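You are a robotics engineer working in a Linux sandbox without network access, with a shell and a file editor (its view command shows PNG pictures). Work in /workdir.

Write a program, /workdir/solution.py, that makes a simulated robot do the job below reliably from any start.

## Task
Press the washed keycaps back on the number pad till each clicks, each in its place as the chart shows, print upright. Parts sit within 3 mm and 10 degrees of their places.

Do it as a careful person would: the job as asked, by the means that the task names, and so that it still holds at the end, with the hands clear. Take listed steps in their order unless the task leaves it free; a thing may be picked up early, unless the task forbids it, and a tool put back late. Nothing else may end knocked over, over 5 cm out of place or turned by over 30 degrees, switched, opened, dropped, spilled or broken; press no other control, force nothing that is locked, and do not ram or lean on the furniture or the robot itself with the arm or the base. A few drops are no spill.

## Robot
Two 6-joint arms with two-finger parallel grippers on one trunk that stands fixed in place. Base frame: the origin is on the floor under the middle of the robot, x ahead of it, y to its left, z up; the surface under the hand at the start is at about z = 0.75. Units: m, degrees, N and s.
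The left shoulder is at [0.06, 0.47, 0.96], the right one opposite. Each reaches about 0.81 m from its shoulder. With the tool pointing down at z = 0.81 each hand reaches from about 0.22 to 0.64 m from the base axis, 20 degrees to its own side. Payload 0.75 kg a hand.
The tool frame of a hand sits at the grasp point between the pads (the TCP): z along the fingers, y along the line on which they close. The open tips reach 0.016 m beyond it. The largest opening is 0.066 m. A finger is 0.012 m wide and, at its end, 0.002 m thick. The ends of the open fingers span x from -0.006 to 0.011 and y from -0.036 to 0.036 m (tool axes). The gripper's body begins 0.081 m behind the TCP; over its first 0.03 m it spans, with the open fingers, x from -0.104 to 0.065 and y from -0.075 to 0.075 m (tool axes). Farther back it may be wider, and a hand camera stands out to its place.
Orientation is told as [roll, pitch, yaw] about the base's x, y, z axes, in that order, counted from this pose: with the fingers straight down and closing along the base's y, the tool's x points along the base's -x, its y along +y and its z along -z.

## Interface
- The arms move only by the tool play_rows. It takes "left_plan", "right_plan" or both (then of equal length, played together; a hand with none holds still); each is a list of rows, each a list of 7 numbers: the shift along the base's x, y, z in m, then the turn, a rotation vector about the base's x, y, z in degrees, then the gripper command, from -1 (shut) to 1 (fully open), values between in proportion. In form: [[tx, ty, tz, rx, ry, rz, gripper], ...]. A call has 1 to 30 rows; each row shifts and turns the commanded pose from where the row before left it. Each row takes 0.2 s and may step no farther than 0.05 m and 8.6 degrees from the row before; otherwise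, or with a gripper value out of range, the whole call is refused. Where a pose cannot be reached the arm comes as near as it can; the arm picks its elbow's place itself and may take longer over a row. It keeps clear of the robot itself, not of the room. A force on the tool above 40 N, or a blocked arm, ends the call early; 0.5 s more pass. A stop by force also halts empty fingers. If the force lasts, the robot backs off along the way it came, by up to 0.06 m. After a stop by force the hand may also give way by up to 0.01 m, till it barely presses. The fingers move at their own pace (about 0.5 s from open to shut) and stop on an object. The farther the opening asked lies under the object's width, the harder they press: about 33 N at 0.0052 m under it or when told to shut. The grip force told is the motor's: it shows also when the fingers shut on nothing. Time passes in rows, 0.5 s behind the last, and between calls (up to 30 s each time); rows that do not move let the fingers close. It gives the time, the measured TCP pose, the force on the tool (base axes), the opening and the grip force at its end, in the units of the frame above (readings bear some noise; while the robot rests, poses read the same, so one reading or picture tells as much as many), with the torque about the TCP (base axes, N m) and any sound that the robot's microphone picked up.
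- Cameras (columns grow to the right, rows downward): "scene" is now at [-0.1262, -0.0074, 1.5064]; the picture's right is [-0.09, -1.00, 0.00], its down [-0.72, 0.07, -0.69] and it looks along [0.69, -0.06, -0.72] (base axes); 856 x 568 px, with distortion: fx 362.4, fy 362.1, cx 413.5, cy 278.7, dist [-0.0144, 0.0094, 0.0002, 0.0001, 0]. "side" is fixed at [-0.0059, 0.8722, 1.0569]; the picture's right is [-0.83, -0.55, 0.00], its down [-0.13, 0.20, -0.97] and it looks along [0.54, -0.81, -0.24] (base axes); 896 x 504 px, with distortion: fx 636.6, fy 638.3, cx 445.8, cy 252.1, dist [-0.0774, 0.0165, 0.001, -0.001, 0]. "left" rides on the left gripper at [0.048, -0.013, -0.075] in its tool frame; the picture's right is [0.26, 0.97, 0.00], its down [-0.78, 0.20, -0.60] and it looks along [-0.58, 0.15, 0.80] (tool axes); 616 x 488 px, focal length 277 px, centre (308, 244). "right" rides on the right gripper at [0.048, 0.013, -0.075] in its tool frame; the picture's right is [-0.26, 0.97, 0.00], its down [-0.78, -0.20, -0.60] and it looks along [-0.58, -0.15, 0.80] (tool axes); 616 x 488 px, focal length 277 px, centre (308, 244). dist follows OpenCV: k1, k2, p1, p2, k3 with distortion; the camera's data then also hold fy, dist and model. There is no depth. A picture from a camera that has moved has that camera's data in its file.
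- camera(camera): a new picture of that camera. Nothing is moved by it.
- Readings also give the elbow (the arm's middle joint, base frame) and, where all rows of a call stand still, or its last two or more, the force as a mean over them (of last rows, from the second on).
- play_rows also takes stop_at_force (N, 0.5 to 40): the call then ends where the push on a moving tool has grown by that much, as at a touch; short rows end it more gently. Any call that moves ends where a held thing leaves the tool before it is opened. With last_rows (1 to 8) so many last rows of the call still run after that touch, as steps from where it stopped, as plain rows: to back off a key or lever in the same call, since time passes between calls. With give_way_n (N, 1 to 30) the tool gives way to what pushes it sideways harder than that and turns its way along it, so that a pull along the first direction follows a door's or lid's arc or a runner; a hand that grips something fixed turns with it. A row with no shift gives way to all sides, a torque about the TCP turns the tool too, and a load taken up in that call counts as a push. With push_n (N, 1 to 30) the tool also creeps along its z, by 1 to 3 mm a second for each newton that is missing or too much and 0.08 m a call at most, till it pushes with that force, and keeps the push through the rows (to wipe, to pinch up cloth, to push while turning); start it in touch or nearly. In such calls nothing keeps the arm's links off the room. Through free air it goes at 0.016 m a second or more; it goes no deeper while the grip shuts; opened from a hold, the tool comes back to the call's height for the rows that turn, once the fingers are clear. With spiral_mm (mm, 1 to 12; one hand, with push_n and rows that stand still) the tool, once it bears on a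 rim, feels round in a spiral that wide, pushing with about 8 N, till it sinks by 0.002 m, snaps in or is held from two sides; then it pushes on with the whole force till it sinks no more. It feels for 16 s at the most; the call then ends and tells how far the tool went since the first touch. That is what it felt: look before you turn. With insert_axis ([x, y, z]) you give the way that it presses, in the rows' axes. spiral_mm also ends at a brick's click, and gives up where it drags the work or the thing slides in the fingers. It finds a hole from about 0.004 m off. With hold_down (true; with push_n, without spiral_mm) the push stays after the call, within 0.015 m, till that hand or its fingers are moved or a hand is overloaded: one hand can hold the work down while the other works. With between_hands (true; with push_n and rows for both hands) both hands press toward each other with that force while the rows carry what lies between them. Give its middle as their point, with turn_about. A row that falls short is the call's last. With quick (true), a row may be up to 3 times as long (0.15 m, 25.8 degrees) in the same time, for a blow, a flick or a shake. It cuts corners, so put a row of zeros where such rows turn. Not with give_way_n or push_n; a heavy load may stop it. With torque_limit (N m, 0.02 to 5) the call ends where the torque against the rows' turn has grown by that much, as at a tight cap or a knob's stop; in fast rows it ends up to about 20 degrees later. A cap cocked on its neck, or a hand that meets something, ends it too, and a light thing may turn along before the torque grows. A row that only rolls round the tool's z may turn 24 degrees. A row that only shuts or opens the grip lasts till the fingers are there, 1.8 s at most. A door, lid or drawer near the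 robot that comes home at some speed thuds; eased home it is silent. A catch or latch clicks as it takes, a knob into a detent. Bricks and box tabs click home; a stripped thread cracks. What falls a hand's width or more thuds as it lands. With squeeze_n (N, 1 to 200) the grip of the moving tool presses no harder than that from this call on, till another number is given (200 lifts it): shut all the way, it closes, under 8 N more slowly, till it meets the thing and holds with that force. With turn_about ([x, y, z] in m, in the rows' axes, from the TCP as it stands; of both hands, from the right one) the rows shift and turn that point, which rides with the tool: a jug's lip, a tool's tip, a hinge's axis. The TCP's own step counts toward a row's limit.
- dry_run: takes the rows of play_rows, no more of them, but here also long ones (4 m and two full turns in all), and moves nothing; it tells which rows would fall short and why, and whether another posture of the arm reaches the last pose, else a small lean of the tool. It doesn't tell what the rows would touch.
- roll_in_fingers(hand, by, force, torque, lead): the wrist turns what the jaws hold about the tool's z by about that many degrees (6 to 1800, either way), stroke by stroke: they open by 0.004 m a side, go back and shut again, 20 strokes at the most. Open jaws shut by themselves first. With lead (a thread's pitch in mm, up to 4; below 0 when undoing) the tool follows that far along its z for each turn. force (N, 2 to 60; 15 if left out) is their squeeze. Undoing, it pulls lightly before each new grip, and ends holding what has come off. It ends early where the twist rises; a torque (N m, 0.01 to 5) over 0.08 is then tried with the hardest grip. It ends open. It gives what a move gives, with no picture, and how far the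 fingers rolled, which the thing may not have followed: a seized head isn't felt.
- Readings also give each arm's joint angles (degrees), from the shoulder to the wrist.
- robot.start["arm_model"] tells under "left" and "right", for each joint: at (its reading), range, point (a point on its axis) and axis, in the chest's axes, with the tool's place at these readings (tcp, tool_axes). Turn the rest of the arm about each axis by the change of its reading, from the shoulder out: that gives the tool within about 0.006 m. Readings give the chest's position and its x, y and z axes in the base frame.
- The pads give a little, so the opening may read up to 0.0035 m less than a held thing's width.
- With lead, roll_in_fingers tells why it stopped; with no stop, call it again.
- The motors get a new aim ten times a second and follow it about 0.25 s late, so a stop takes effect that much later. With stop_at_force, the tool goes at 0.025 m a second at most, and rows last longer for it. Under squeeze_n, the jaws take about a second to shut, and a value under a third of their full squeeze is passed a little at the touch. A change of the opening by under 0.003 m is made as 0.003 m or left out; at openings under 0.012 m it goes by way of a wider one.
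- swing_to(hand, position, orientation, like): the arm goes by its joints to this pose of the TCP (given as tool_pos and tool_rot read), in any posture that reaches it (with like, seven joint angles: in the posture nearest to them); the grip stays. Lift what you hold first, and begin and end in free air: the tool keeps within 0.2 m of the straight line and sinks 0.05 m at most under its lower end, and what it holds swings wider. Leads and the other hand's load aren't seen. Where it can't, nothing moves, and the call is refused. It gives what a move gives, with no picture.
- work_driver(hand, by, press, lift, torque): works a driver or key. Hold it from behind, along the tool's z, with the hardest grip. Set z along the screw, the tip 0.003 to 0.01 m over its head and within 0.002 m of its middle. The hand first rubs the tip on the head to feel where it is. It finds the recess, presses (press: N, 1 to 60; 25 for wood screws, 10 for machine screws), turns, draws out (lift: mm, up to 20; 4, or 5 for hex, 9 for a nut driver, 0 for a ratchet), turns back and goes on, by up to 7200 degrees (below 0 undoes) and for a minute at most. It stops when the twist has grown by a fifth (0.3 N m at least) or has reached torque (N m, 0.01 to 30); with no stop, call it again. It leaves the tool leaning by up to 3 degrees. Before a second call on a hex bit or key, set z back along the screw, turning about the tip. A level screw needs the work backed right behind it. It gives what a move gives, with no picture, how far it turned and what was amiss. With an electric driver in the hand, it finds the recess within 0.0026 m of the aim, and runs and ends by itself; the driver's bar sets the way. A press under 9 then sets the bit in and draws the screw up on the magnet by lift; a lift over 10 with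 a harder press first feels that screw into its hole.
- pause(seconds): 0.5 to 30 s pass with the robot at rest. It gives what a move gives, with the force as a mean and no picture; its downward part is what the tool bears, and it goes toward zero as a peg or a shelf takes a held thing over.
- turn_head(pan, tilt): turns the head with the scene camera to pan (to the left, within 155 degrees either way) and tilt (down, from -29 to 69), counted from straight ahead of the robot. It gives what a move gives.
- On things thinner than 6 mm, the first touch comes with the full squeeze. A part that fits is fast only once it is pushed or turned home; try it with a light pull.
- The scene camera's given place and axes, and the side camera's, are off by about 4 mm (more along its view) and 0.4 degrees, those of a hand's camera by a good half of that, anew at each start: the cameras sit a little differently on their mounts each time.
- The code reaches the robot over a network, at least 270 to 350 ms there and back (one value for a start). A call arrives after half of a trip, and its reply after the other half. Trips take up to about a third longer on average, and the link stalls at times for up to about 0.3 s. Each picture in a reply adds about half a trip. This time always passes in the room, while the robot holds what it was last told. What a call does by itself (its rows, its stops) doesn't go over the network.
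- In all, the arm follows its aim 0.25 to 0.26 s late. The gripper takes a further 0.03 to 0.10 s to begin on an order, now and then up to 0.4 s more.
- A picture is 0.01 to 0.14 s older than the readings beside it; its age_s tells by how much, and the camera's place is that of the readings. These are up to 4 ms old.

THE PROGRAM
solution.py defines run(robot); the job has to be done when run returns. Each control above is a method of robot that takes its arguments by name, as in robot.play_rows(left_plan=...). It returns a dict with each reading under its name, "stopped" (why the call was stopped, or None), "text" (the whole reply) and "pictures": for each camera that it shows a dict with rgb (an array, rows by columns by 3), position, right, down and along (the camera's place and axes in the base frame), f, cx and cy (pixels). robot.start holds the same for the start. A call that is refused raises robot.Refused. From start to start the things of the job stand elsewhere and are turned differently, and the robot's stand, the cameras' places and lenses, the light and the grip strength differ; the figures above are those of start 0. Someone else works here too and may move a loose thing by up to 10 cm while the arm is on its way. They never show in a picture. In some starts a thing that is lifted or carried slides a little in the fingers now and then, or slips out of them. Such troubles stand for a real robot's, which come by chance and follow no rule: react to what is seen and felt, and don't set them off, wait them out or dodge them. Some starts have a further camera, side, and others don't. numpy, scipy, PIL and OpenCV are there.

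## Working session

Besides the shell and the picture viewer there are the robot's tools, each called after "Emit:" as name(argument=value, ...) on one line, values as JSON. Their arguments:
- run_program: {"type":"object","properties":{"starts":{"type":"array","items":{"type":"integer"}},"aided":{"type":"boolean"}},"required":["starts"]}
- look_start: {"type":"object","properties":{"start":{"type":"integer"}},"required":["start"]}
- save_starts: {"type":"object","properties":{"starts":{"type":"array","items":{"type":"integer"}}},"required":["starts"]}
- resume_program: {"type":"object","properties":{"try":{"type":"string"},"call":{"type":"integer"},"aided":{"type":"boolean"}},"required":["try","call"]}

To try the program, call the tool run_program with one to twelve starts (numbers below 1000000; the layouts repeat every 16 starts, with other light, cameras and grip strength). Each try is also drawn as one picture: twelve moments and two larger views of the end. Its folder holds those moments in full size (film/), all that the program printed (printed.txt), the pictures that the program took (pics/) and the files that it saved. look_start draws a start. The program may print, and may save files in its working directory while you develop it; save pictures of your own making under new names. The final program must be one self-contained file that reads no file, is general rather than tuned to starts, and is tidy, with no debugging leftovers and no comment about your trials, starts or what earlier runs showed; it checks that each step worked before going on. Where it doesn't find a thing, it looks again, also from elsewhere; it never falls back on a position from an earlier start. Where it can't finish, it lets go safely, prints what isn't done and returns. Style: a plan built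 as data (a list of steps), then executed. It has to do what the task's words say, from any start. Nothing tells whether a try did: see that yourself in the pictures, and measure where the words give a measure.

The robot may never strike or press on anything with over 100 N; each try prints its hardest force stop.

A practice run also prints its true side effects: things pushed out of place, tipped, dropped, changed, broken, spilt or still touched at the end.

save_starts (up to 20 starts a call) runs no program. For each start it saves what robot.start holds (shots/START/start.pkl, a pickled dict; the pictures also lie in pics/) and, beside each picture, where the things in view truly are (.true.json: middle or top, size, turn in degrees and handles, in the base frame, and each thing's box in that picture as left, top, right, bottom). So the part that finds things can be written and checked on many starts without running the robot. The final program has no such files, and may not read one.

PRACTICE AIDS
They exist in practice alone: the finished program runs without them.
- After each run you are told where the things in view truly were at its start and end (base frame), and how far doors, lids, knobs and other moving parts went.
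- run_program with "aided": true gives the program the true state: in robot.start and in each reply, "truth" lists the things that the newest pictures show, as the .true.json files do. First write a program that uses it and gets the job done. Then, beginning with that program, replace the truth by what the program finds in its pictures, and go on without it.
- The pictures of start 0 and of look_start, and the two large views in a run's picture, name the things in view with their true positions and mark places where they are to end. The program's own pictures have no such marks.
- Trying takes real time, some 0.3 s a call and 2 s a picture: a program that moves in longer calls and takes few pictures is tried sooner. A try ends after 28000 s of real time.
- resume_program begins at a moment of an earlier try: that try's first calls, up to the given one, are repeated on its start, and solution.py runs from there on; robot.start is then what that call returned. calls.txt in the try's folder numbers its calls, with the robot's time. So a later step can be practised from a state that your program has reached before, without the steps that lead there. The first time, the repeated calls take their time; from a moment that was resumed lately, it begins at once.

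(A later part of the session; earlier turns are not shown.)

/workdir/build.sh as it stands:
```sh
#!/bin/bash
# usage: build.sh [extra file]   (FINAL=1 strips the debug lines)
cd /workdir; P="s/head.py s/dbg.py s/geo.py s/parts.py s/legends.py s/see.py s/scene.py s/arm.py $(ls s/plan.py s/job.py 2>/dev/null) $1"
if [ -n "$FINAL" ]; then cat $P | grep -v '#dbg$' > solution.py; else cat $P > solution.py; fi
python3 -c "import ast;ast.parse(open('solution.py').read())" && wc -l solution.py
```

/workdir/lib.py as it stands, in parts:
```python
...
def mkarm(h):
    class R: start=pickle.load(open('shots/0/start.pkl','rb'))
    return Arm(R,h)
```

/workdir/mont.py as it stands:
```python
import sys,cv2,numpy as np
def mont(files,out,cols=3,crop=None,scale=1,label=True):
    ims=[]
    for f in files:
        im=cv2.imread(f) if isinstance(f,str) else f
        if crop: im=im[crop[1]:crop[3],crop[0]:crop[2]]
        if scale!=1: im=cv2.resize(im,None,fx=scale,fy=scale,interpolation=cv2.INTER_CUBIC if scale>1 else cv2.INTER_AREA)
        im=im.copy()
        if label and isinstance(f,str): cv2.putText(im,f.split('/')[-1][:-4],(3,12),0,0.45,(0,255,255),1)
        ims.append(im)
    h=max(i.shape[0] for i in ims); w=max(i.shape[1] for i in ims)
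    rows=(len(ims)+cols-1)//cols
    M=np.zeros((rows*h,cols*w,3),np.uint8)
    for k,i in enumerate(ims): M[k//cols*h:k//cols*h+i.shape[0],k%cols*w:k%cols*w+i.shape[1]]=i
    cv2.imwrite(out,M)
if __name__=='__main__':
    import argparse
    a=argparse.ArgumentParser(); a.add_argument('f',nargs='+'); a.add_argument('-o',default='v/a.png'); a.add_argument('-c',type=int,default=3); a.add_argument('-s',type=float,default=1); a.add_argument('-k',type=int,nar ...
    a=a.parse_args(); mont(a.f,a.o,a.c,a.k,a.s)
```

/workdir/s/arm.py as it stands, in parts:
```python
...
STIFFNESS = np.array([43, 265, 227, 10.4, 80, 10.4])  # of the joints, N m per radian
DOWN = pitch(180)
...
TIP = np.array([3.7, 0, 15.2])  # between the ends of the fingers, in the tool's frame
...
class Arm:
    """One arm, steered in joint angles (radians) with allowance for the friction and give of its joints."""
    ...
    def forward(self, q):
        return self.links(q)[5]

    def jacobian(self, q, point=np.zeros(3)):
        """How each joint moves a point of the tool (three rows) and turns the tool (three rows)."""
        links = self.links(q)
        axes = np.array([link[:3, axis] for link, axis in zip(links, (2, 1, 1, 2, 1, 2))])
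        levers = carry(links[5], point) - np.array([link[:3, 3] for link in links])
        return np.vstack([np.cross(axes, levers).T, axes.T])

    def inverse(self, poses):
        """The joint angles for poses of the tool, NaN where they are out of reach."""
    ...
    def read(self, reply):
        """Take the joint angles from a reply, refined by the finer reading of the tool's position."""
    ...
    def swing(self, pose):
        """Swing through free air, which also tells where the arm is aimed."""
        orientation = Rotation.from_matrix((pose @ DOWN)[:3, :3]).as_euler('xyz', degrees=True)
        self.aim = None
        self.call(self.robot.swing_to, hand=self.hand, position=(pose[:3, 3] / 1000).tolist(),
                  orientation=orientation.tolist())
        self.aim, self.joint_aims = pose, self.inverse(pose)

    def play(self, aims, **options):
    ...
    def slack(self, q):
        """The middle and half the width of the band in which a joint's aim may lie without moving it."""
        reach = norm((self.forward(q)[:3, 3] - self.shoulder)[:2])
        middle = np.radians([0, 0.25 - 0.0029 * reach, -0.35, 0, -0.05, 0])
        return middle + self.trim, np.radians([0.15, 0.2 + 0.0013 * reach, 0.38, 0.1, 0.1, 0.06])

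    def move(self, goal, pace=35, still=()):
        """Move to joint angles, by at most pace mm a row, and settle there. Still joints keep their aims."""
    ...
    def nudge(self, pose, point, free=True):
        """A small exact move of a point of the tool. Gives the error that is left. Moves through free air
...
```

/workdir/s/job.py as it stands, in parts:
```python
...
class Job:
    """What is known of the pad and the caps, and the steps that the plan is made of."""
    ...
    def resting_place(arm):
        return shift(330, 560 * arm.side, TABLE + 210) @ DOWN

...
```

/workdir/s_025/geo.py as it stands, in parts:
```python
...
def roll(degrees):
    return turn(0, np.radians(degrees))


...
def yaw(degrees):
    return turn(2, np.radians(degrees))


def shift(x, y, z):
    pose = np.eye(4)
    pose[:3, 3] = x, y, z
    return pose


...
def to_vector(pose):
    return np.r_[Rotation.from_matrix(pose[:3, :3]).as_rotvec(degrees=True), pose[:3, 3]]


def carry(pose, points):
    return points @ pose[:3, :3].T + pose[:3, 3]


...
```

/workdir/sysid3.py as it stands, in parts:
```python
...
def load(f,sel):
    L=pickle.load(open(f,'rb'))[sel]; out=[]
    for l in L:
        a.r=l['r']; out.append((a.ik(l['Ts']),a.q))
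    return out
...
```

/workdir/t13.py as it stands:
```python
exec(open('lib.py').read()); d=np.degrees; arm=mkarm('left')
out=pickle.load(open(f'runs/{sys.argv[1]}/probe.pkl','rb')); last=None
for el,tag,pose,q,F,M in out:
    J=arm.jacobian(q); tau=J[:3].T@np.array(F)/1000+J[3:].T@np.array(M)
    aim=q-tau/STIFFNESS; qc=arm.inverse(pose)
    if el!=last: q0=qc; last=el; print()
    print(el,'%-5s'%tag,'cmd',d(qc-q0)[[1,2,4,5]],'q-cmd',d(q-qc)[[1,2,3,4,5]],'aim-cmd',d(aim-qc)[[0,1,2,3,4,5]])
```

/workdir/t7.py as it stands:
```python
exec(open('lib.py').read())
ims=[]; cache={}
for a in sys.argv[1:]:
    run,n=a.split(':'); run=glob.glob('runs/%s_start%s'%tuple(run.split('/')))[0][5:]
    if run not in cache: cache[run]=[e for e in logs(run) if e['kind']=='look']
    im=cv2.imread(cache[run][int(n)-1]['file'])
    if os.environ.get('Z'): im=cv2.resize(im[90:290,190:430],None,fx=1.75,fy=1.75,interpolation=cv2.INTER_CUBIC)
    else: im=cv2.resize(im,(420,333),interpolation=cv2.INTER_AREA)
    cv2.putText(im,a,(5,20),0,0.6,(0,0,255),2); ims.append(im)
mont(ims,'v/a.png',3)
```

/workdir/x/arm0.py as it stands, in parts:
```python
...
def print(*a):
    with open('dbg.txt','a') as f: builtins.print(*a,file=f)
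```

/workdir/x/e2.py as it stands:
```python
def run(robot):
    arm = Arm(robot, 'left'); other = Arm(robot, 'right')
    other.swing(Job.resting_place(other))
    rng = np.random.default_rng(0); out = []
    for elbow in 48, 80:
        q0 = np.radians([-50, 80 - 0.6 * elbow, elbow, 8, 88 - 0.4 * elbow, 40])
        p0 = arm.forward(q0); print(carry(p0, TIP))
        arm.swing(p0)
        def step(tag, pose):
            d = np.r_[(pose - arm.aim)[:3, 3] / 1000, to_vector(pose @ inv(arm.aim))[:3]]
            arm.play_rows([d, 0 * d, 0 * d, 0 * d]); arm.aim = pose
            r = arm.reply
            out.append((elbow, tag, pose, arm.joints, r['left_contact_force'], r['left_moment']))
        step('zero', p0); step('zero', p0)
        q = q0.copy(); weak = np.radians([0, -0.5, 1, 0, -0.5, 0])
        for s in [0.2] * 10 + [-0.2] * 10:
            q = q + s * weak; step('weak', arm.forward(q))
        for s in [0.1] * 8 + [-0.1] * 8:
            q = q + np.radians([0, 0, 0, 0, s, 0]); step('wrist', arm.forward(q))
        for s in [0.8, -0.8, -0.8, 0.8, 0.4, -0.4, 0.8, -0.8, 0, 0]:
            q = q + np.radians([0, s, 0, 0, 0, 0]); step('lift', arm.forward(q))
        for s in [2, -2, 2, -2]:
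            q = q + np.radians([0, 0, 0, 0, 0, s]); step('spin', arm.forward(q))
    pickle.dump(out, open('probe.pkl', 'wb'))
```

```bash
cd /workdir && python t13.py 030_start1 | sed 's/aim-cmd.*//' | paste - - | cut -c1-200; sed -n 1,12p runs/030_start1/calls.txt; cat runs/030_start1/printed.txt | tail -20
```

```text
	48 zero  cmd [0. 0. 0. 0.] q-cmd [ 0.69  0.36 -0.11  0.71  0.03] 
48 zero  cmd [0. 0. 0. 0.] q-cmd [ 0.72  0.28 -0.11  0.72  0.03] 	48 weak  cmd [-0.1  0.2 -0.1 -0. ] q-cmd [ 0.82  0.08 -0.11  0.82  0.03] 
48 weak  cmd [-0.2  0.4 -0.2 -0. ] q-cmd [ 0.93 -0.12 -0.11  0.91  0.03] 	48 weak  cmd [-0.3  0.6 -0.3 -0. ] q-cmd [ 1.03 -0.32 -0.11  0.81  0.03] 
48 weak  cmd [-0.4  0.8 -0.4 -0. ] q-cmd [ 1.15 -0.49 -0.11  0.83  0.13] 	48 weak  cmd [-0.5  1.  -0.5 -0. ] q-cmd [ 1.22 -0.31 -0.11  0.72  0.13] 
48 weak  cmd [-0.6  1.2 -0.6 -0. ] q-cmd [ 1.33 -0.51 -0.11  0.83  0.13] 	48 weak  cmd [-0.7  1.4 -0.7 -0. ] q-cmd [ 1.41 -0.64 -0.11  0.9   0.13] 
48 weak  cmd [-0.8  1.6 -0.8 -0. ] q-cmd [ 1.49 -0.35 -0.1   0.71  0.13] 	48 weak  cmd [-0.9  1.8 -0.9 -0. ] q-cmd [ 1.59 -0.54 -0.1   0.81  0.13] 
48 weak  cmd [-1.  2. -1. -0.] q-cmd [ 1.7  -0.73 -0.1   0.91  0.13] 	48 weak  cmd [-0.9  1.8 -0.9 -0. ] q-cmd [ 1.6  -0.53 -0.1   0.82  0.13] 
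48 weak  cmd [-0.8  1.6 -0.8 -0. ] q-cmd [ 1.47 -0.26 -0.1   0.7   0.13] 	48 weak  cmd [-0.7  1.4 -0.7 -0. ] q-cmd [ 1.37 -0.04 -0.1   0.52  0.13] 
48 weak  cmd [-0.6  1.2 -0.6 -0. ] q-cmd [ 1.27  0.16 -0.1   0.42  0.13] 	48 weak  cmd [-0.5  1.  -0.5 -0. ] q-cmd [ 1.19  0.25 -0.1   0.4   0.13] 
48 weak  cmd [-0.4  0.8 -0.4 -0. ] q-cmd [ 1.11  0.37 -0.1   0.32  0.13] 	48 weak  cmd [-0.3  0.6 -0.3 -0. ] q-cmd [ 1.    0.56 -0.1   0.21  0.13] 
48 weak  cmd [-0.2  0.4 -0.2 -0. ] q-cmd [ 0.92  0.58 -0.1   0.12  0.13] 	48 weak  cmd [-0.1  0.2 -0.1 -0. ] q-cmd [ 0.83  0.58 -0.1   0.12  0.13] 
48 weak  cmd [0. 0. 0. 0.] q-cmd [ 0.77  0.46 -0.09  0.22  0.13] 	48 wrist cmd [0.  0.  0.1 0. ] q-cmd [ 0.8   0.17 -0.1   0.22  0.13] 
48 wrist cmd [0.  0.  0.2 0. ] q-cmd [ 0.81  0.17 -0.1   0.12  0.13] 	48 wrist cmd [0.  0.  0.3 0. ] q-cmd [ 0.81  0.18 -0.09  0.02  0.13] 
48 wrist cmd [0.  0.  0.4 0. ] q-cmd [ 0.81  0.57 -0.09 -0.19  0.13] 	48 wrist cmd [0.  0.  0.5 0. ] q-cmd [ 0.82  0.58 -0.09 -0.28  0.13] 
48 wrist cmd [0.  0.  0.6 0. ] q-cmd [ 0.8   0.67 -0.1  -0.38  0.13] 	48 wrist cmd [0.  0.  0.7 0. ] q-cmd [ 0.81  0.67  0.2  -0.29  0.13] 
48 wrist cmd [0.  0.  0.8 0. ] q-cmd [ 0.82  0.79  0.2  -0.37  0.13] 	48 wrist cmd [0.  0.  0.7 0. ] q-cmd [ 0.82  0.79  0.2  -0.27  0.13] 
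48 wrist cmd [0.  0.  0.6 0. ] q-cmd [ 0.82  0.79  0.2  -0.17  0.13] 	48 wrist cmd [0.  0.  0.5 0. ] q-cmd [0.84 0.31 0.2  0.14 0.13] 
48 wrist cmd [0.  0.  0.4 0. ] q-cmd [0.87 0.25 0.21 0.32 0.13] 	48 wrist cmd [0.  0.  0.3 0. ] q-cmd [0.87 0.25 0.21 0.41 0.13] 
48 wrist cmd [0.  0.  0.2 0. ] q-cmd [0.88 0.27 0.21 0.43 0.13] 	48 wrist cmd [0.  0.  0.1 0. ] q-cmd [0.88 0.27 0.   0.23 0.13] 
48 wrist cmd [0. 0. 0. 0.] q-cmd [0.89 0.26 0.   0.32 0.13] 	48 lift  cmd [ 0.8  0.  -0.   0. ] q-cmd [ 0.46  0.39  0.   -0.08  0.13] 
48 lift  cmd [0. 0. 0. 0.] q-cmd [1.3  0.26 0.01 0.22 0.13] 	48 lift  cmd [-0.8 -0.   0.  -0. ] q-cmd [ 2.04  0.59  0.   -0.18  0.13] 
48 lift  cmd [0. 0. 0. 0.] q-cmd [1.24 0.21 0.   0.34 0.23] 	48 lift  cmd [ 0.4  0.  -0.   0. ] q-cmd [ 0.84  0.67  0.   -0.2   0.23] 
48 lift  cmd [0. 0. 0. 0.] q-cmd [1.23 0.47 0.01 0.2  0.23] 	48 lift  cmd [ 0.8  0.  -0.   0. ] q-cmd [ 0.39  0.84  0.   -0.41  0.23] 
48 lift  cmd [0. 0. 0. 0.] q-cmd [ 1.4   0.68 -0.02 -0.18  0.23] 	48 lift  cmd [0. 0. 0. 0.] q-cmd [ 1.37  0.74 -0.02 -0.2   0.23] 
48 lift  cmd [0. 0. 0. 0.] q-cmd [ 1.36  0.77 -0.02 -0.27  0.23] 	48 spin  cmd [0. 0. 0. 2.] q-cmd [ 1.39  0.55 -0.02 -0.09 -0.27] 
48 spin  cmd [0. 0. 0. 0.] q-cmd [ 1.39  0.36 -0.02  0.32  0.53] 	48 spin  cmd [0. 0. 0. 2.] q-cmd [ 1.35  0.41  0.08  0.13 -0.37] 
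48 spin  cmd [0. 0. 0. 0.] q-cmd [ 1.39 -0.13  0.08  0.63  0.43] 	
80 zero  cmd [0. 0. 0. 0.] q-cmd [1.99 0.21 0.09 0.13 0.03] 	80 zero  cmd [0. 0. 0. 0.] q-cmd [1.92 0.29 0.19 0.1  0.03] 
80 weak  cmd [-0.1  0.2 -0.1 -0. ] q-cmd [2.01 0.1  0.19 0.21 0.03] 	80 weak  cmd [-0.2  0.4 -0.2 -0. ] q-cmd [1.93 0.18 0.19 0.19 0.03] 
80 weak  cmd [-0.3  0.6 -0.3 -0. ] q-cmd [ 2.02 -0.01  0.19  0.3   0.03] 	80 weak  cmd [-0.4  0.8 -0.4 -0. ] q-cmd [ 2.07 -0.04  0.19  0.3   0.03] 
80 weak  cmd [-0.5  1.  -0.5 -0. ] q-cmd [2.09 0.01 0.19 0.23 0.03] 	80 weak  cmd [-0.6  1.2 -0.6 -0. ] q-cmd [ 2.09 -0.01  0.19  0.22  0.03] 
80 weak  cmd [-0.7  1.4 -0.7 -0. ] q-cmd [2.   0.08 0.19 0.2  0.03] 	80 weak  cmd [-0.8  1.6 -0.8 -0. ] q-cmd [ 2.09 -0.12  0.19  0.31  0.03] 
80 weak  cmd [-0.9  1.8 -0.9 -0. ] q-cmd [2.09 0.   0.19 0.22 0.03] 	80 weak  cmd [-1.  2. -1. -0.] q-cmd [1.92 0.11 0.19 0.22 0.03] 
80 weak  cmd [-0.9  1.8 -0.9 -0. ] q-cmd [1.78 0.37 0.19 0.11 0.03] 	80 weak  cmd [-0.8  1.6 -0.8 -0. ] q-cmd [1.67 0.57 0.19 0.   0.03] 
80 weak  cmd [-0.7  1.4 -0.7 -0. ] q-cmd [ 1.59  0.7   0.28 -0.08  0.03] 	80 weak  cmd [-0.6  1.2 -0.6 -0. ] q-cmd [ 1.43  0.9   0.28 -0.19  0.03] 
80 weak  cmd [-0.5  1.  -0.5 -0. ] q-cmd [ 1.33  0.8   0.28 -0.19  0.03] 	80 weak  cmd [-0.4  0.8 -0.4 -0. ] q-cmd [ 1.22  0.82  0.27 -0.28 -0.07] 
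80 weak  cmd [-0.3  0.6 -0.3 -0. ] q-cmd [ 1.1   1.    0.28 -0.38 -0.07] 	80 weak  cmd [-0.2  0.4 -0.2 -0. ] q-cmd [ 1.02  0.8   0.27 -0.29 -0.07] 
80 weak  cmd [-0.1  0.2 -0.1 -0. ] q-cmd [ 0.91  0.98  0.3  -0.39 -0.07] 	80 weak  cmd [0. 0. 0. 0.] q-cmd [ 0.79  1.06  0.3  -0.41 -0.07] 
80 wrist cmd [0.  0.  0.1 0. ] q-cmd [ 0.81  0.88  0.3  -0.4  -0.07] 	80 wrist cmd [0.  0.  0.2 0. ] q-cmd [ 0.8   0.87  0.3  -0.51 -0.07] 
80 wrist cmd [0.  0.  0.3 0. ] q-cmd [ 0.8   0.79 -0.1  -0.19  0.23] 	80 wrist cmd [0.  0.  0.4 0. ] q-cmd [ 0.79  0.78 -0.12 -0.29  0.23] 
80 wrist cmd [0.  0.  0.5 0. ] q-cmd [ 0.81  0.72 -0.12 -0.38  0.23] 	80 wrist cmd [0.  0.  0.6 0. ] q-cmd [ 0.81  0.7  -0.01 -0.39  0.33] 
80 wrist cmd [0.  0.  0.7 0. ] q-cmd [ 0.8   0.68  0.19 -0.29  0.33] 	80 wrist cmd [0.  0.  0.8 0. ] q-cmd [ 0.79  0.67  0.19 -0.4   0.23] 
80 wrist cmd [0.  0.  0.7 0. ] q-cmd [ 0.79  0.67  0.19 -0.3   0.23] 	80 wrist cmd [0.  0.  0.6 0. ] q-cmd [ 0.79  0.65  0.19 -0.12  0.23] 
80 wrist cmd [0.  0.  0.5 0. ] q-cmd [0.81 0.6  0.19 0.01 0.23] 	80 wrist cmd [0.  0.  0.4 0. ] q-cmd [0.82 0.5  0.19 0.21 0.23] 
80 wrist cmd [0.  0.  0.3 0. ] q-cmd [0.82 0.49 0.19 0.3  0.23] 	80 wrist cmd [0.  0.  0.2 0. ] q-cmd [ 0.81  0.48 -0.11  0.1   0.33] 
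80 wrist cmd [0.  0.  0.1 0. ] q-cmd [ 0.81  0.47 -0.11  0.2   0.33] 	80 wrist cmd [0. 0. 0. 0.] q-cmd [ 0.81  0.47 -0.11  0.29  0.33] 
80 lift  cmd [ 0.8  0.  -0.   0. ] q-cmd [ 0.44  0.41 -0.12  0.02  0.33] 	80 lift  cmd [0. 0. 0. 0.] q-cmd [ 1.3   0.4  -0.11  0.22  0.33] 
80 lift  cmd [-0.8 -0.   0.  -0. ] q-cmd [ 2.01  0.39 -0.11  0.11  0.33] 	80 lift  cmd [0. 0. 0. 0.] q-cmd [ 1.12  0.41 -0.11  0.11  0.33] 
80 lift  cmd [ 0.4  0.  -0.   0. ] q-cmd [ 0.72  0.4  -0.11 -0.09  0.33] 	80 lift  cmd [0. 0. 0. 0.] q-cmd [ 1.13  0.4  -0.11  0.01  0.33] 
80 lift  cmd [ 0.8  0.  -0.   0. ] q-cmd [ 0.5   0.35 -0.11  0.19  0.33] 	80 lift  cmd [0. 0. 0. 0.] q-cmd [ 1.33  0.41 -0.11 -0.08  0.33] 
80 lift  cmd [0. 0. 0. 0.] q-cmd [ 1.33  0.51 -0.11 -0.28  0.33] 	80 lift  cmd [0. 0. 0. 0.] q-cmd [ 1.3   0.57 -0.11 -0.3   0.33] 
80 spin  cmd [0. 0. 0. 2.] q-cmd [ 1.32  0.51  0.28 -0.08 -0.47] 	80 spin  cmd [0. 0. 0. 0.] q-cmd [1.31 0.51 0.19 0.02 0.23] 
80 spin  cmd [0. 0. 0. 2.] q-cmd [ 1.29  0.46  0.19  0.19 -0.47] 	80 spin  cmd [0. 0. 0. 0.] q-cmd [ 1.29  0.38 -0.    0.31  0.33] 
1 1.8 s swing_to
2 4.0 s swing_to
3 5.0 s swing_to
4 6.0 s swing_to
5 7.0 s swing_to
6 8.0 s swing_to
7 9.0 s swing_to
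8 10.0 s swing_to
9 11.0 s swing_to
10 12.0 s swing_to
11 13.0 s swing_to
12 14.0 s swing_to
time: 110.8
left_tool_pos: [0.4151, 0.0831, 0.8625]
left_tool_rot: [12.0, -2.7, -94.4]
left_contact_force: [-1.6, 3.0, -0.8]
left_moment: [-0.15, -0.1, 0.01]
left_opening: 0.066
left_grip_force: 0.0
left_joint angles: [50.0, 33.3, 0.0, 80.4, -8.0, 56.3, -40.3]
left_elbow: [0.198, 0.306, 1.1781]
right_tool_pos: [0.3283, -0.5593, 0.956]
right_tool_rot: [0.2, 0.7, 0.1]
right_contact_force: [0.3, 0.5, 0.3]
right_moment: [-0.01, 0.01, -0.02]
right_opening: 0.066
right_grip_force: 0.1
right_joint angles: [-18.4, -10.1, 0.0, 121.6, 0.0, 69.2, -18.5]
right_elbow: [0.0661, -0.472, 1.2659]
chest position: [0.0001, -0.0001, 0.9599]
chest axes: [[1.0, 0.0, 0.0], [0.0, 1.0, 0.0], [0.0, 0.0, 1.0]]
head pan, tilt: [-4.9, 49.6]
```

```bash
cd /workdir && python - <<'E'
s=open('x/e2.py').read()
i=s.index("        q = q0.copy()"); j=s.index("    pickle.dump(out")
s=s[:i]+'''        p = p0
        for s in [0.15] * 36 + [-0.15] * 36:
            p = shift(0, s, 0) @ p; step('y', p)
        for s in [-0.05] * 30 + [0.05] * 30:
            p = p.copy(); p[:3, :3] = roll(s)[:3, :3] @ p[:3, :3]; step('rx', p)
'''+s[j:]
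s=s.replace("for elbow in 48, 80:","for elbow in 46,:")
open('x/e4.py','w').write(s)
E
./build.sh x/e4.py
cat > t14.py <<'E'
exec(open('lib.py').read()); d=np.degrees; arm=mkarm('left')
out=pickle.load(open(f'runs/{sys.argv[1]}/probe.pkl','rb')); R=[]
for el,tag,pose,q,F,M in out:
    J=arm.jacobian(q); tau=J[:3].T@np.array(F)/1000+J[3:].T@np.array(M)
    R.append(np.r_[d(arm.inverse(pose)),d(q),d(q-tau/STIFFNESS)])
R=np.array(R); im=np.full((900,1300,3),255,np.uint8)
for row,(j,sc) in enumerate([(2,90),(4,90),(3,120),(5,120)]):
    y0=[330,480,720,840][row]
    for k,c in ((0,(0,0,0)),(6,(255,0,0)),(12,(0,0,255))):
        if k==12 and j!=2: continue
        pts=np.c_[10+np.arange(len(R))*1280/len(R),y0-(R[:,k+j]-R[0,j])*sc].astype(np.int32)
        cv2.polylines(im,[pts],False,c,1)
        for p in pts: cv2.circle(im,tuple(map(int,p)),2,c,-1)
cv2.imwrite('v/a.png',im)
E
```

```text
1330 solution.py
```

Emit:
run_program(starts=[1])

```text
start 1: the program ran to its end; ended at 219 s after 136 calls; force stops 0; side effects: none; picture: runs/031_start1/film.png
truly, at the start (base frame, m): number pad middle [0.455, -0.009, 0.758], turned -21.0 degrees; lock keycap middle [0.456, 0.274, 0.76], turned -100.0 degrees; slash keycap middle [0.412, -0.233, 0.76], turned -100.0 degrees; star keycap middle [0.509, 0.404, 0.76], turned -99.0 degrees; minus keycap middle [0.47, -0.242, 0.76], turned -29.0 degrees; seven keycap middle [0.399, -0.294, 0.76], turned -109.0 degrees; eight keycap middle [0.504, -0.375, 0.76], turned -89.0 degrees; nine keycap middle [0.392, 0.333, 0.76], turned 170.0 degrees; plus keycap middle [0.51, 0.333, 0.76], turned -102.0 degrees; four keycap middle [0.455, -0.303, 0.76], turned -99.0 degrees; five keycap middle [0.453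, 0.405, 0.76], turned -94.0 degrees; six keycap middle [0.447, -0.365, 0.76], turned -8.0 degrees; one keycap middle [0.511, -0.312, 0.76], turned -77.0 degrees; two keycap middle [0.394, 0.4, 0.76], turned -66.0 degrees; three keycap middle [0.455, 0.338, 0.76], turned -175.0 degrees; enter keycap middle [0.513, 0.274, 0.76], turned -73.0 degrees
truly, at the end (base frame, m): number pad middle [0.455, -0.009, 0.758], turned -21.0 degrees; lock keycap middle [0.456, 0.274, 0.76], turned -100.0 degrees; slash keycap middle [0.412, -0.233, 0.76], turned -100.0 degrees; star keycap middle [0.509, 0.404, 0.76], turned -99.0 degrees; minus keycap middle [0.47, -0.242, 0.76], turned -29.0 degrees; seven keycap middle [0.399, -0.294, 0.76], turned -109.0 degrees; eight keycap middle [0.504, -0.375, 0.76], turned -89.0 degrees; nine keycap middle [0.392, 0.333, 0.76], turned 170.0 degrees; plus keycap middle [0.51, 0.333, 0.76], turned -102.0 degrees; four keycap middle [0.455, -0.303, 0.76], turned -99.0 degrees; five keycap middle [0.453, 0.405, 0.76], turned -94.0 degrees; six keycap middle [0.447, -0.365, 0.76], turned -8.0 degrees; one keycap middle [0.511, -0.312, 0.76], turned -77.0 degrees; two keycap middle [0.394, 0.4, 0.76], turned -66.0 degrees; three keycap middle [0.455, 0.338, 0.76], turned -175.0 degrees; enter keycap middle [0.513, 0.274, 0.76], turned -73.0 degrees
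[477.54  19.9  843.42]
```

```bash
cd /workdir && python t14.py 031_start1
```

```text
(no output)
```

View /workdir/v/a.png

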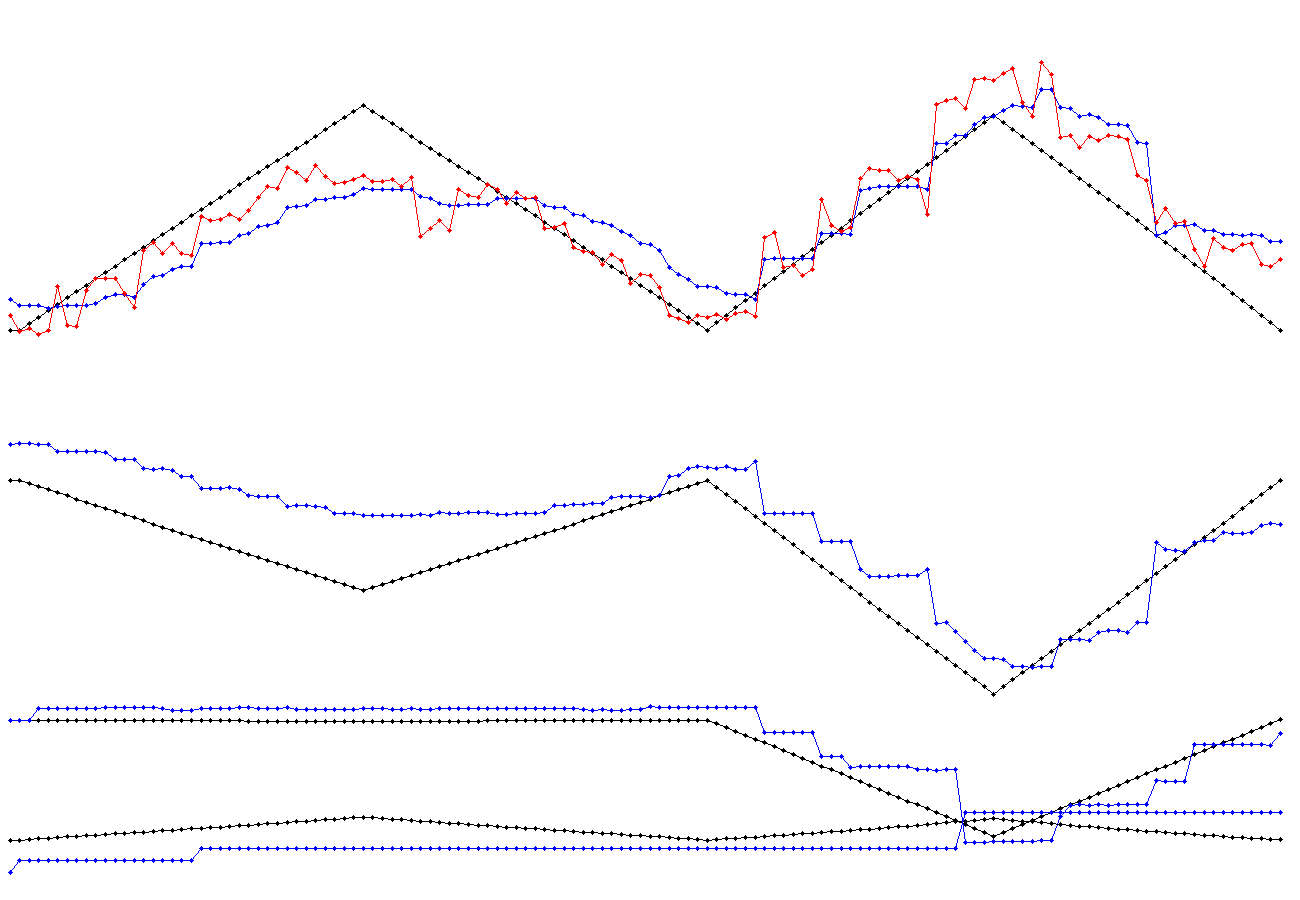

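```bash
cd /workdir && cat > t15.py <<'E'
exec(open('lib.py').read())
for n in range(8):
    st=pickle.load(open(f'shots/{n}/start.pkl','rb'))
    class R: start=st
    for h in 'left','right':
        a=Arm(R,h); q=np.radians(np.delete(st[h+'_joint angles'],2))*a.signs; P=a.forward(q)
        Rr=np.eye(4); Rr[:3,:3]=Rotation.from_euler('xyz',st[h+'_tool_rot'],degrees=True).as_matrix(); Rr=Rr@DOWN
        print(n,h,to_vector(Rr@inv(P))[:3],np.array(st[h+'_tool_pos'])*1000-P[:3,3])
a=mkarm('left'); P=a.forward(np.radians([50.0,33.3,80.4,-8.0,56.3,-40.3])*a.signs); print(Rotation.from_matrix((P@DOWN)[:3,:3]).as_euler('xyz',degrees=True),P[:3,3])
E
python t15.py
```

```text
0 left [-0.06 -0.05 -0.  ] [-0.35 -0.37  0.66]
0 right [ 0.07 -0.07 -0.1 ] [ 0.34 -0.    0.37]
1 left [0.11 0.05 0.09] [-0.41  0.31 -0.32]
1 right [-0.02 -0.07 -0.1 ] [-0.01  0.45  0.  ]
2 left [-0.05  0.07  0.09] [-0.05 -0.12 -0.31]
2 right [-0.06 -0.04 -0.09] [ 0.18 -0.45 -0.28]
3 left [-0.03 -0.04  0.01] [-0.31 -0.12 -0.24]
3 right [-0.09  0.04  0.  ] [-0.13 -0.18 -0.19]
4 left [ 0.02 -0.02  0.09] [0.09 0.03 0.19]
4 right [ 0.04 -0.06 -0.11] [-0.12  0.12  0.31]
5 left [ 0.02  0.   -0.01] [-0.49  0.13  0.15]
5 right [ 0.06 -0.06 -0.1 ] [0.02 0.   0.47]
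6 left [ 0.02  0.05 -0.  ] [ 0.04  0.1  -0.07]
6 right [-0.02 -0.06 -0.1 ] [0.3  0.18 0.07]
7 left [ 0.06 -0.09  0.1 ] [-0.17 -0.13  0.31]
7 right [-0.05 -0.13 -0.08] [ 0.53  0.1  -0.12]
[ 11.92  -2.65 -94.44] [415.16  83.07 862.18]
```

```bash
cd /workdir && cat > x/e5.py <<'E'


def run(robot):
    arm = Arm(robot, 'left'); other = Arm(robot, 'right')
    other.swing(Job.resting_place(other))
    rng = np.random.default_rng(0); out = []
    for elbow in 46, 60, 80:
        q0 = np.radians([-50, 80 - 0.6 * elbow, elbow, 8, 88 - 0.4 * elbow, 40])
        p0 = arm.forward(q0)
        arm.swing(p0); arm.move(q0)
        axes = yaw(-50)[:3, :3]
        for mode, back, rows in ('S1', None, 0), ('S3', (2, 4, 18), 3), ('S3', (1.5, 2, 10), 2), ('S3', (3, 3, 14), 1):
            for trial in range(12):
                target = shift(*rng.uniform(-1.5, 1.5, 3)) @ p0
                if mode == 'S1':
                    if trial == 0: arm.move(q0)
                    arm.nudge(target, TIP, False)
                else:
                    goal = arm.inverse(target); top = arm.inverse(shift(*axes @ back) @ target)
                    middle, half = arm.slack(goal)
                    way = np.sign(goal - top) * [1, 1, 1, 0, 1, 0]
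                    last = arm.forward(goal + middle + way * half)
                    up = arm.forward(top + middle - way * half); up[:3, :3] = last[:3, :3]
                    arm.play([up] * 3 + [shift(*axes @ back * (1 - k / rows)) @ last for k in range(1, rows + 1)] + [last])
                e1 = (carry(arm.pose, TIP) - carry(target, TIP)) @ axes
                arm.play([arm.aim])
                e2 = (carry(arm.pose, TIP) - carry(target, TIP)) @ axes
                out.append((elbow, mode, back, e1, e2))
            E = np.array([np.r_[o[3], o[4] - o[3]] for o in out[-12:]])
            print(elbow, mode, back, 'mean', E.mean(0), 'sd', E.std(0))
    pickle.dump(out, open('probe.pkl', 'wb'))
E
./build.sh x/e5.py
```

```text
1339 solution.py
```

Emit:
run_program(starts=[1,5])

```text
start 1: the program ran to its end; ended at 437 s after 298 calls; force stops 0; side effects: none; picture: runs/032_start1/film.png
truly, at the start (base frame, m): number pad middle [0.455, -0.009, 0.758], turned -21.0 degrees; lock keycap middle [0.456, 0.274, 0.76], turned -100.0 degrees; slash keycap middle [0.412, -0.233, 0.76], turned -100.0 degrees; star keycap middle [0.509, 0.404, 0.76], turned -99.0 degrees; minus keycap middle [0.47, -0.242, 0.76], turned -29.0 degrees; seven keycap middle [0.399, -0.294, 0.76], turned -109.0 degrees; eight keycap middle [0.504, -0.375, 0.76], turned -89.0 degrees; nine keycap middle [0.392, 0.333, 0.76], turned 170.0 degrees; plus keycap middle [0.51, 0.333, 0.76], turned -102.0 degrees; four keycap middle [0.455, -0.303, 0.76], turned -99.0 degrees; five keycap middle [0.453, 0.405, 0.76], turned -94.0 degrees; six keycap middle [0.447, -0.365, 0.76], turned -8.0 degrees; one keycap middle [0.511, -0.312, 0.76], turned -77.0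 degrees; two keycap middle [0.394, 0.4, 0.76], turned -66.0 degrees; three keycap middle [0.455, 0.338, 0.76], turned -175.0 degrees; enter keycap middle [0.513, 0.274, 0.76], turned -73.0 degrees
truly, at the end (base frame, m): number pad middle [0.455, -0.009, 0.758], turned -21.0 degrees; lock keycap middle [0.456, 0.274, 0.76], turned -100.0 degrees; slash keycap middle [0.412, -0.233, 0.76], turned -100.0 degrees; star keycap middle [0.509, 0.404, 0.76], turned -99.0 degrees; minus keycap middle [0.47, -0.242, 0.76], turned -29.0 degrees; seven keycap middle [0.399, -0.294, 0.76], turned -109.0 degrees; eight keycap middle [0.504, -0.375, 0.76], turned -89.0 degrees; nine keycap middle [0.392, 0.333, 0.76], turned 170.0 degrees; plus keycap middle [0.51, 0.333, 0.76], turned -102.0 degrees; four keycap middle [0.455, -0.303, 0.76], turned -99.0 degrees; five keycap middle [0.453, 0.405, 0.76], turned -94.0 degrees; six keycap middle [0.447, -0.365, 0.76], turned -8.0 degrees; one keycap middle [0.511, -0.312, 0.76], turned -77.0 degrees; two keycap middle [0.394, 0.4, 0.76], turned -66.0 degrees; three keycap middle [0.455, 0.338, 0.76], turned -175.0 degrees; enter keycap middle [0.513, 0.274, 0.76], turned -73.0 degrees
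46 S1 None mean [-0.32  0.02  0.96  0.1   0.    0.19] sd [1.5  0.4  3.06 0.12 0.04 0.13]
46 S3 (2, 4, 18) mean [ -3.06   0.36 -11.24  -0.07  -0.02  -0.06] sd [1.47 0.45 6.49 0.14 0.07 0.19]
46 S3 (1.5, 2, 10) mean [-0.18  0.9   7.8   0.03 -0.04  0.14] sd [1.25 0.54 4.49 0.1  0.07 0.14]
46 S3 (3, 3, 14) mean [ 1.53  0.51  9.44 -0.15  0.02 -0.09] sd [1.06 0.37 2.92 0.21 0.07 0.35]
60 S1 None mean [-0.18  0.02  0.66  0.13  0.    0.12] sd [0.91 0.28 1.45 0.21 0.06 0.1 ]
60 S3 (2, 4, 18) mean [-1.89  0.33 -3.63 -0.14 -0.02 -0.24] sd [0.83 0.66 2.68 0.11 0.03 0.1 ]
60 S3 (1.5, 2, 10) mean [-1.96  0.98 -4.62 -0.1  -0.02 -0.24] sd [0.82 0.38 2.11 0.12 0.03 0.11]
60 S3 (3, 3, 14) mean [-2.27  1.03 -6.36 -0.13 -0.01 -0.17] sd [1.27 0.93 2.15 0.1  0.06 0.08]
80 S1 None mean [-0.35  0.11  0.07 -0.03  0.04  0.18] sd [0.48 0.32 0.98 0.27 0.08 0.23]
80 S3 (2, 4, 18) mean [-1.4  -0.19 -1.34 -0.12 -0.02 -0.27] sd [0.62 0.71 1.53 0.11 0.04 0.16]
80 S3 (1.5, 2, 10) mean [-1.07  0.97 -1.78 -0.15 -0.04 -0.24] sd [1.13 0.57 1.95 0.12 0.07 0.09]
80 S3 (3, 3, 14) mean [-1.71  0.8  -3.05 -0.26 -0.04 -0.41] sd [1.88 0.82 2.62 0.38 0.08 0.47]

start 5: the program ran to its end; ended at 464 s after 298 calls; force stops 0; side effects: none; picture: runs/032_start5/film.png
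truly, at the start (base frame, m): number pad middle [0.439, 0.025, 0.758], turned 78.0 degrees; lock keycap middle [0.465, 0.203, 0.76], turned -102.0 degrees; slash keycap middle [0.405, -0.267, 0.76], turned -90.0 degrees; star keycap middle [0.523, 0.332, 0.76], turned -101.0 degrees; minus keycap middle [0.464, -0.265, 0.76], turned -18.0 degrees; seven keycap middle [0.404, -0.33, 0.76], turned -98.0 degrees; eight keycap middle [0.523, -0.389, 0.76], turned -78.0 degrees; nine keycap middle [0.404, 0.264, 0.76], turned 168.0 degrees; plus keycap middle [0.522, 0.261, 0.76], turned -104.0 degrees; four keycap middle [0.461, -0.327, 0.76], turned -88.0 degrees; five keycap middle [0.468, 0.334, 0.76], turned -96.0 degrees; six keycap middle [0.465, -0.391, 0.76], turned 3.0 degrees; one keycap middle [0.518, -0.326, 0.76], turned -66.0 degrees; two keycap middle [0.408, 0.331, 0.76], turned -68.0 degrees; three keycap middle [0.467, 0.267, 0.76], turned -177.0 degrees; enter keycap middle [0.523, 0.201, 0.76], turned -75.0 degrees
truly, at the end (base frame, m): number pad middle [0.439, 0.025, 0.758], turned 78.0 degrees; lock keycap middle [0.465, 0.203, 0.76], turned -102.0 degrees; slash keycap middle [0.405, -0.267, 0.76], turned -90.0 degrees; star keycap middle [0.523, 0.332, 0.76], turned -101.0 degrees; minus keycap middle [0.464, -0.265, 0.76], turned -18.0 degrees; seven keycap middle [0.404, -0.33, 0.76], turned -98.0 degrees; eight keycap middle [0.523, -0.389, 0.76], turned -78.0 degrees; nine keycap middle [0.404, 0.264, 0.76], turned 168.0 degrees; plus keycap middle [0.522, 0.261, 0.76], turned -104.0 degrees; four keycap middle [0.461, -0.327, 0.76], turned -88.0 degrees; five keycap middle [0.468, 0.334, 0.76], turned -96.0 degrees; six keycap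 middle [0.465, -0.391, 0.76], turned 3.0 degrees; one keycap middle [0.518, -0.326, 0.76], turned -66.0 degrees; two keycap middle [0.408, 0.331, 0.76], turned -68.0 degrees; three keycap middle [0.467, 0.267, 0.76], turned -177.0 degrees; enter keycap middle [0.523, 0.201, 0.76], turned -75.0 degrees
46 S1 None mean [ 0.21 -0.07  1.48  0.02 -0.01 -0.08] sd [1.54 0.29 2.88 0.17 0.09 0.38]
46 S3 (2, 4, 18) mean [ -3.55   0.68 -14.01  -0.06  -0.04   0.13] sd [1.37 0.62 5.44 0.11 0.04 0.15]
46 S3 (1.5, 2, 10) mean [ 0.3   1.92  8.19  0.04 -0.08  0.12] sd [1.42 0.45 5.08 0.1  0.07 0.16]
46 S3 (3, 3, 14) mean [ 1.85  2.16 10.33 -0.24 -0.04 -0.2 ] sd [1.   0.61 3.19 0.24 0.12 0.34]
60 S1 None mean [-0.19  0.06  0.54 -0.12  0.01  0.07] sd [1.01 0.25 0.83 0.41 0.05 0.1 ]
60 S3 (2, 4, 18) mean [-1.72  1.16 -3.77 -0.19 -0.04 -0.26] sd [1.4  0.42 3.45 0.12 0.03 0.21]
60 S3 (1.5, 2, 10) mean [-2.06  1.78 -5.25 -0.13 -0.03 -0.15] sd [0.93 0.59 2.61 0.12 0.03 0.11]
60 S3 (3, 3, 14) mean [-2.16  0.31 -5.55 -0.18 -0.05 -0.28] sd [1.64 0.89 2.99 0.12 0.07 0.22]
80 S1 None mean [-0.05  0.17  0.81  0.17 -0.03  0.21] sd [0.65 0.39 0.82 0.27 0.13 0.15]
80 S3 (2, 4, 18) mean [-1.37  0.91 -1.93 -0.14 -0.03 -0.25] sd [0.69 0.66 1.74 0.1  0.03 0.09]
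80 S3 (1.5, 2, 10) mean [-1.49  1.69 -2.02 -0.15 -0.03 -0.25] sd [1.16 0.75 2.12 0.11 0.03 0.13]
80 S3 (3, 3, 14) mean [-1.45  1.73 -4.53 -0.17 -0.02 -0.19] sd [1.45 1.01 2.32 0.08 0.07 0.09]
```

```bash
cd /workdir && cat runs/032_start*/printed.txt
```

```text
46 S1 None mean [-0.32  0.02  0.96  0.1   0.    0.19] sd [1.5  0.4  3.06 0.12 0.04 0.13]
46 S3 (2, 4, 18) mean [ -3.06   0.36 -11.24  -0.07  -0.02  -0.06] sd [1.47 0.45 6.49 0.14 0.07 0.19]
46 S3 (1.5, 2, 10) mean [-0.18  0.9   7.8   0.03 -0.04  0.14] sd [1.25 0.54 4.49 0.1  0.07 0.14]
46 S3 (3, 3, 14) mean [ 1.53  0.51  9.44 -0.15  0.02 -0.09] sd [1.06 0.37 2.92 0.21 0.07 0.35]
60 S1 None mean [-0.18  0.02  0.66  0.13  0.    0.12] sd [0.91 0.28 1.45 0.21 0.06 0.1 ]
60 S3 (2, 4, 18) mean [-1.89  0.33 -3.63 -0.14 -0.02 -0.24] sd [0.83 0.66 2.68 0.11 0.03 0.1 ]
60 S3 (1.5, 2, 10) mean [-1.96  0.98 -4.62 -0.1  -0.02 -0.24] sd [0.82 0.38 2.11 0.12 0.03 0.11]
60 S3 (3, 3, 14) mean [-2.27  1.03 -6.36 -0.13 -0.01 -0.17] sd [1.27 0.93 2.15 0.1  0.06 0.08]
80 S1 None mean [-0.35  0.11  0.07 -0.03  0.04  0.18] sd [0.48 0.32 0.98 0.27 0.08 0.23]
80 S3 (2, 4, 18) mean [-1.4  -0.19 -1.34 -0.12 -0.02 -0.27] sd [0.62 0.71 1.53 0.11 0.04 0.16]
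80 S3 (1.5, 2, 10) mean [-1.07  0.97 -1.78 -0.15 -0.04 -0.24] sd [1.13 0.57 1.95 0.12 0.07 0.09]
80 S3 (3, 3, 14) mean [-1.71  0.8  -3.05 -0.26 -0.04 -0.41] sd [1.88 0.82 2.62 0.38 0.08 0.47]
46 S1 None mean [ 0.21 -0.07  1.48  0.02 -0.01 -0.08] sd [1.54 0.29 2.88 0.17 0.09 0.38]
46 S3 (2, 4, 18) mean [ -3.55   0.68 -14.01  -0.06  -0.04   0.13] sd [1.37 0.62 5.44 0.11 0.04 0.15]
46 S3 (1.5, 2, 10) mean [ 0.3   1.92  8.19  0.04 -0.08  0.12] sd [1.42 0.45 5.08 0.1  0.07 0.16]
46 S3 (3, 3, 14) mean [ 1.85  2.16 10.33 -0.24 -0.04 -0.2 ] sd [1.   0.61 3.19 0.24 0.12 0.34]
60 S1 None mean [-0.19  0.06  0.54 -0.12  0.01  0.07] sd [1.01 0.25 0.83 0.41 0.05 0.1 ]
60 S3 (2, 4, 18) mean [-1.72  1.16 -3.77 -0.19 -0.04 -0.26] sd [1.4  0.42 3.45 0.12 0.03 0.21]
60 S3 (1.5, 2, 10) mean [-2.06  1.78 -5.25 -0.13 -0.03 -0.15] sd [0.93 0.59 2.61 0.12 0.03 0.11]
60 S3 (3, 3, 14) mean [-2.16  0.31 -5.55 -0.18 -0.05 -0.28] sd [1.64 0.89 2.99 0.12 0.07 0.22]
80 S1 None mean [-0.05  0.17  0.81  0.17 -0.03  0.21] sd [0.65 0.39 0.82 0.27 0.13 0.15]
80 S3 (2, 4, 18) mean [-1.37  0.91 -1.93 -0.14 -0.03 -0.25] sd [0.69 0.66 1.74 0.1  0.03 0.09]
80 S3 (1.5, 2, 10) mean [-1.49  1.69 -2.02 -0.15 -0.03 -0.25] sd [1.16 0.75 2.12 0.11 0.03 0.13]
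80 S3 (3, 3, 14) mean [-1.45  1.73 -4.53 -0.17 -0.02 -0.19] sd [1.45 1.01 2.32 0.08 0.07 0.09]
```

```bash
cd /workdir && Z=1 python t7.py 028/0:25 028/0:27 028/0:28 028/1:27 028/1:29 028/1:30
```

```text
(no output)
```

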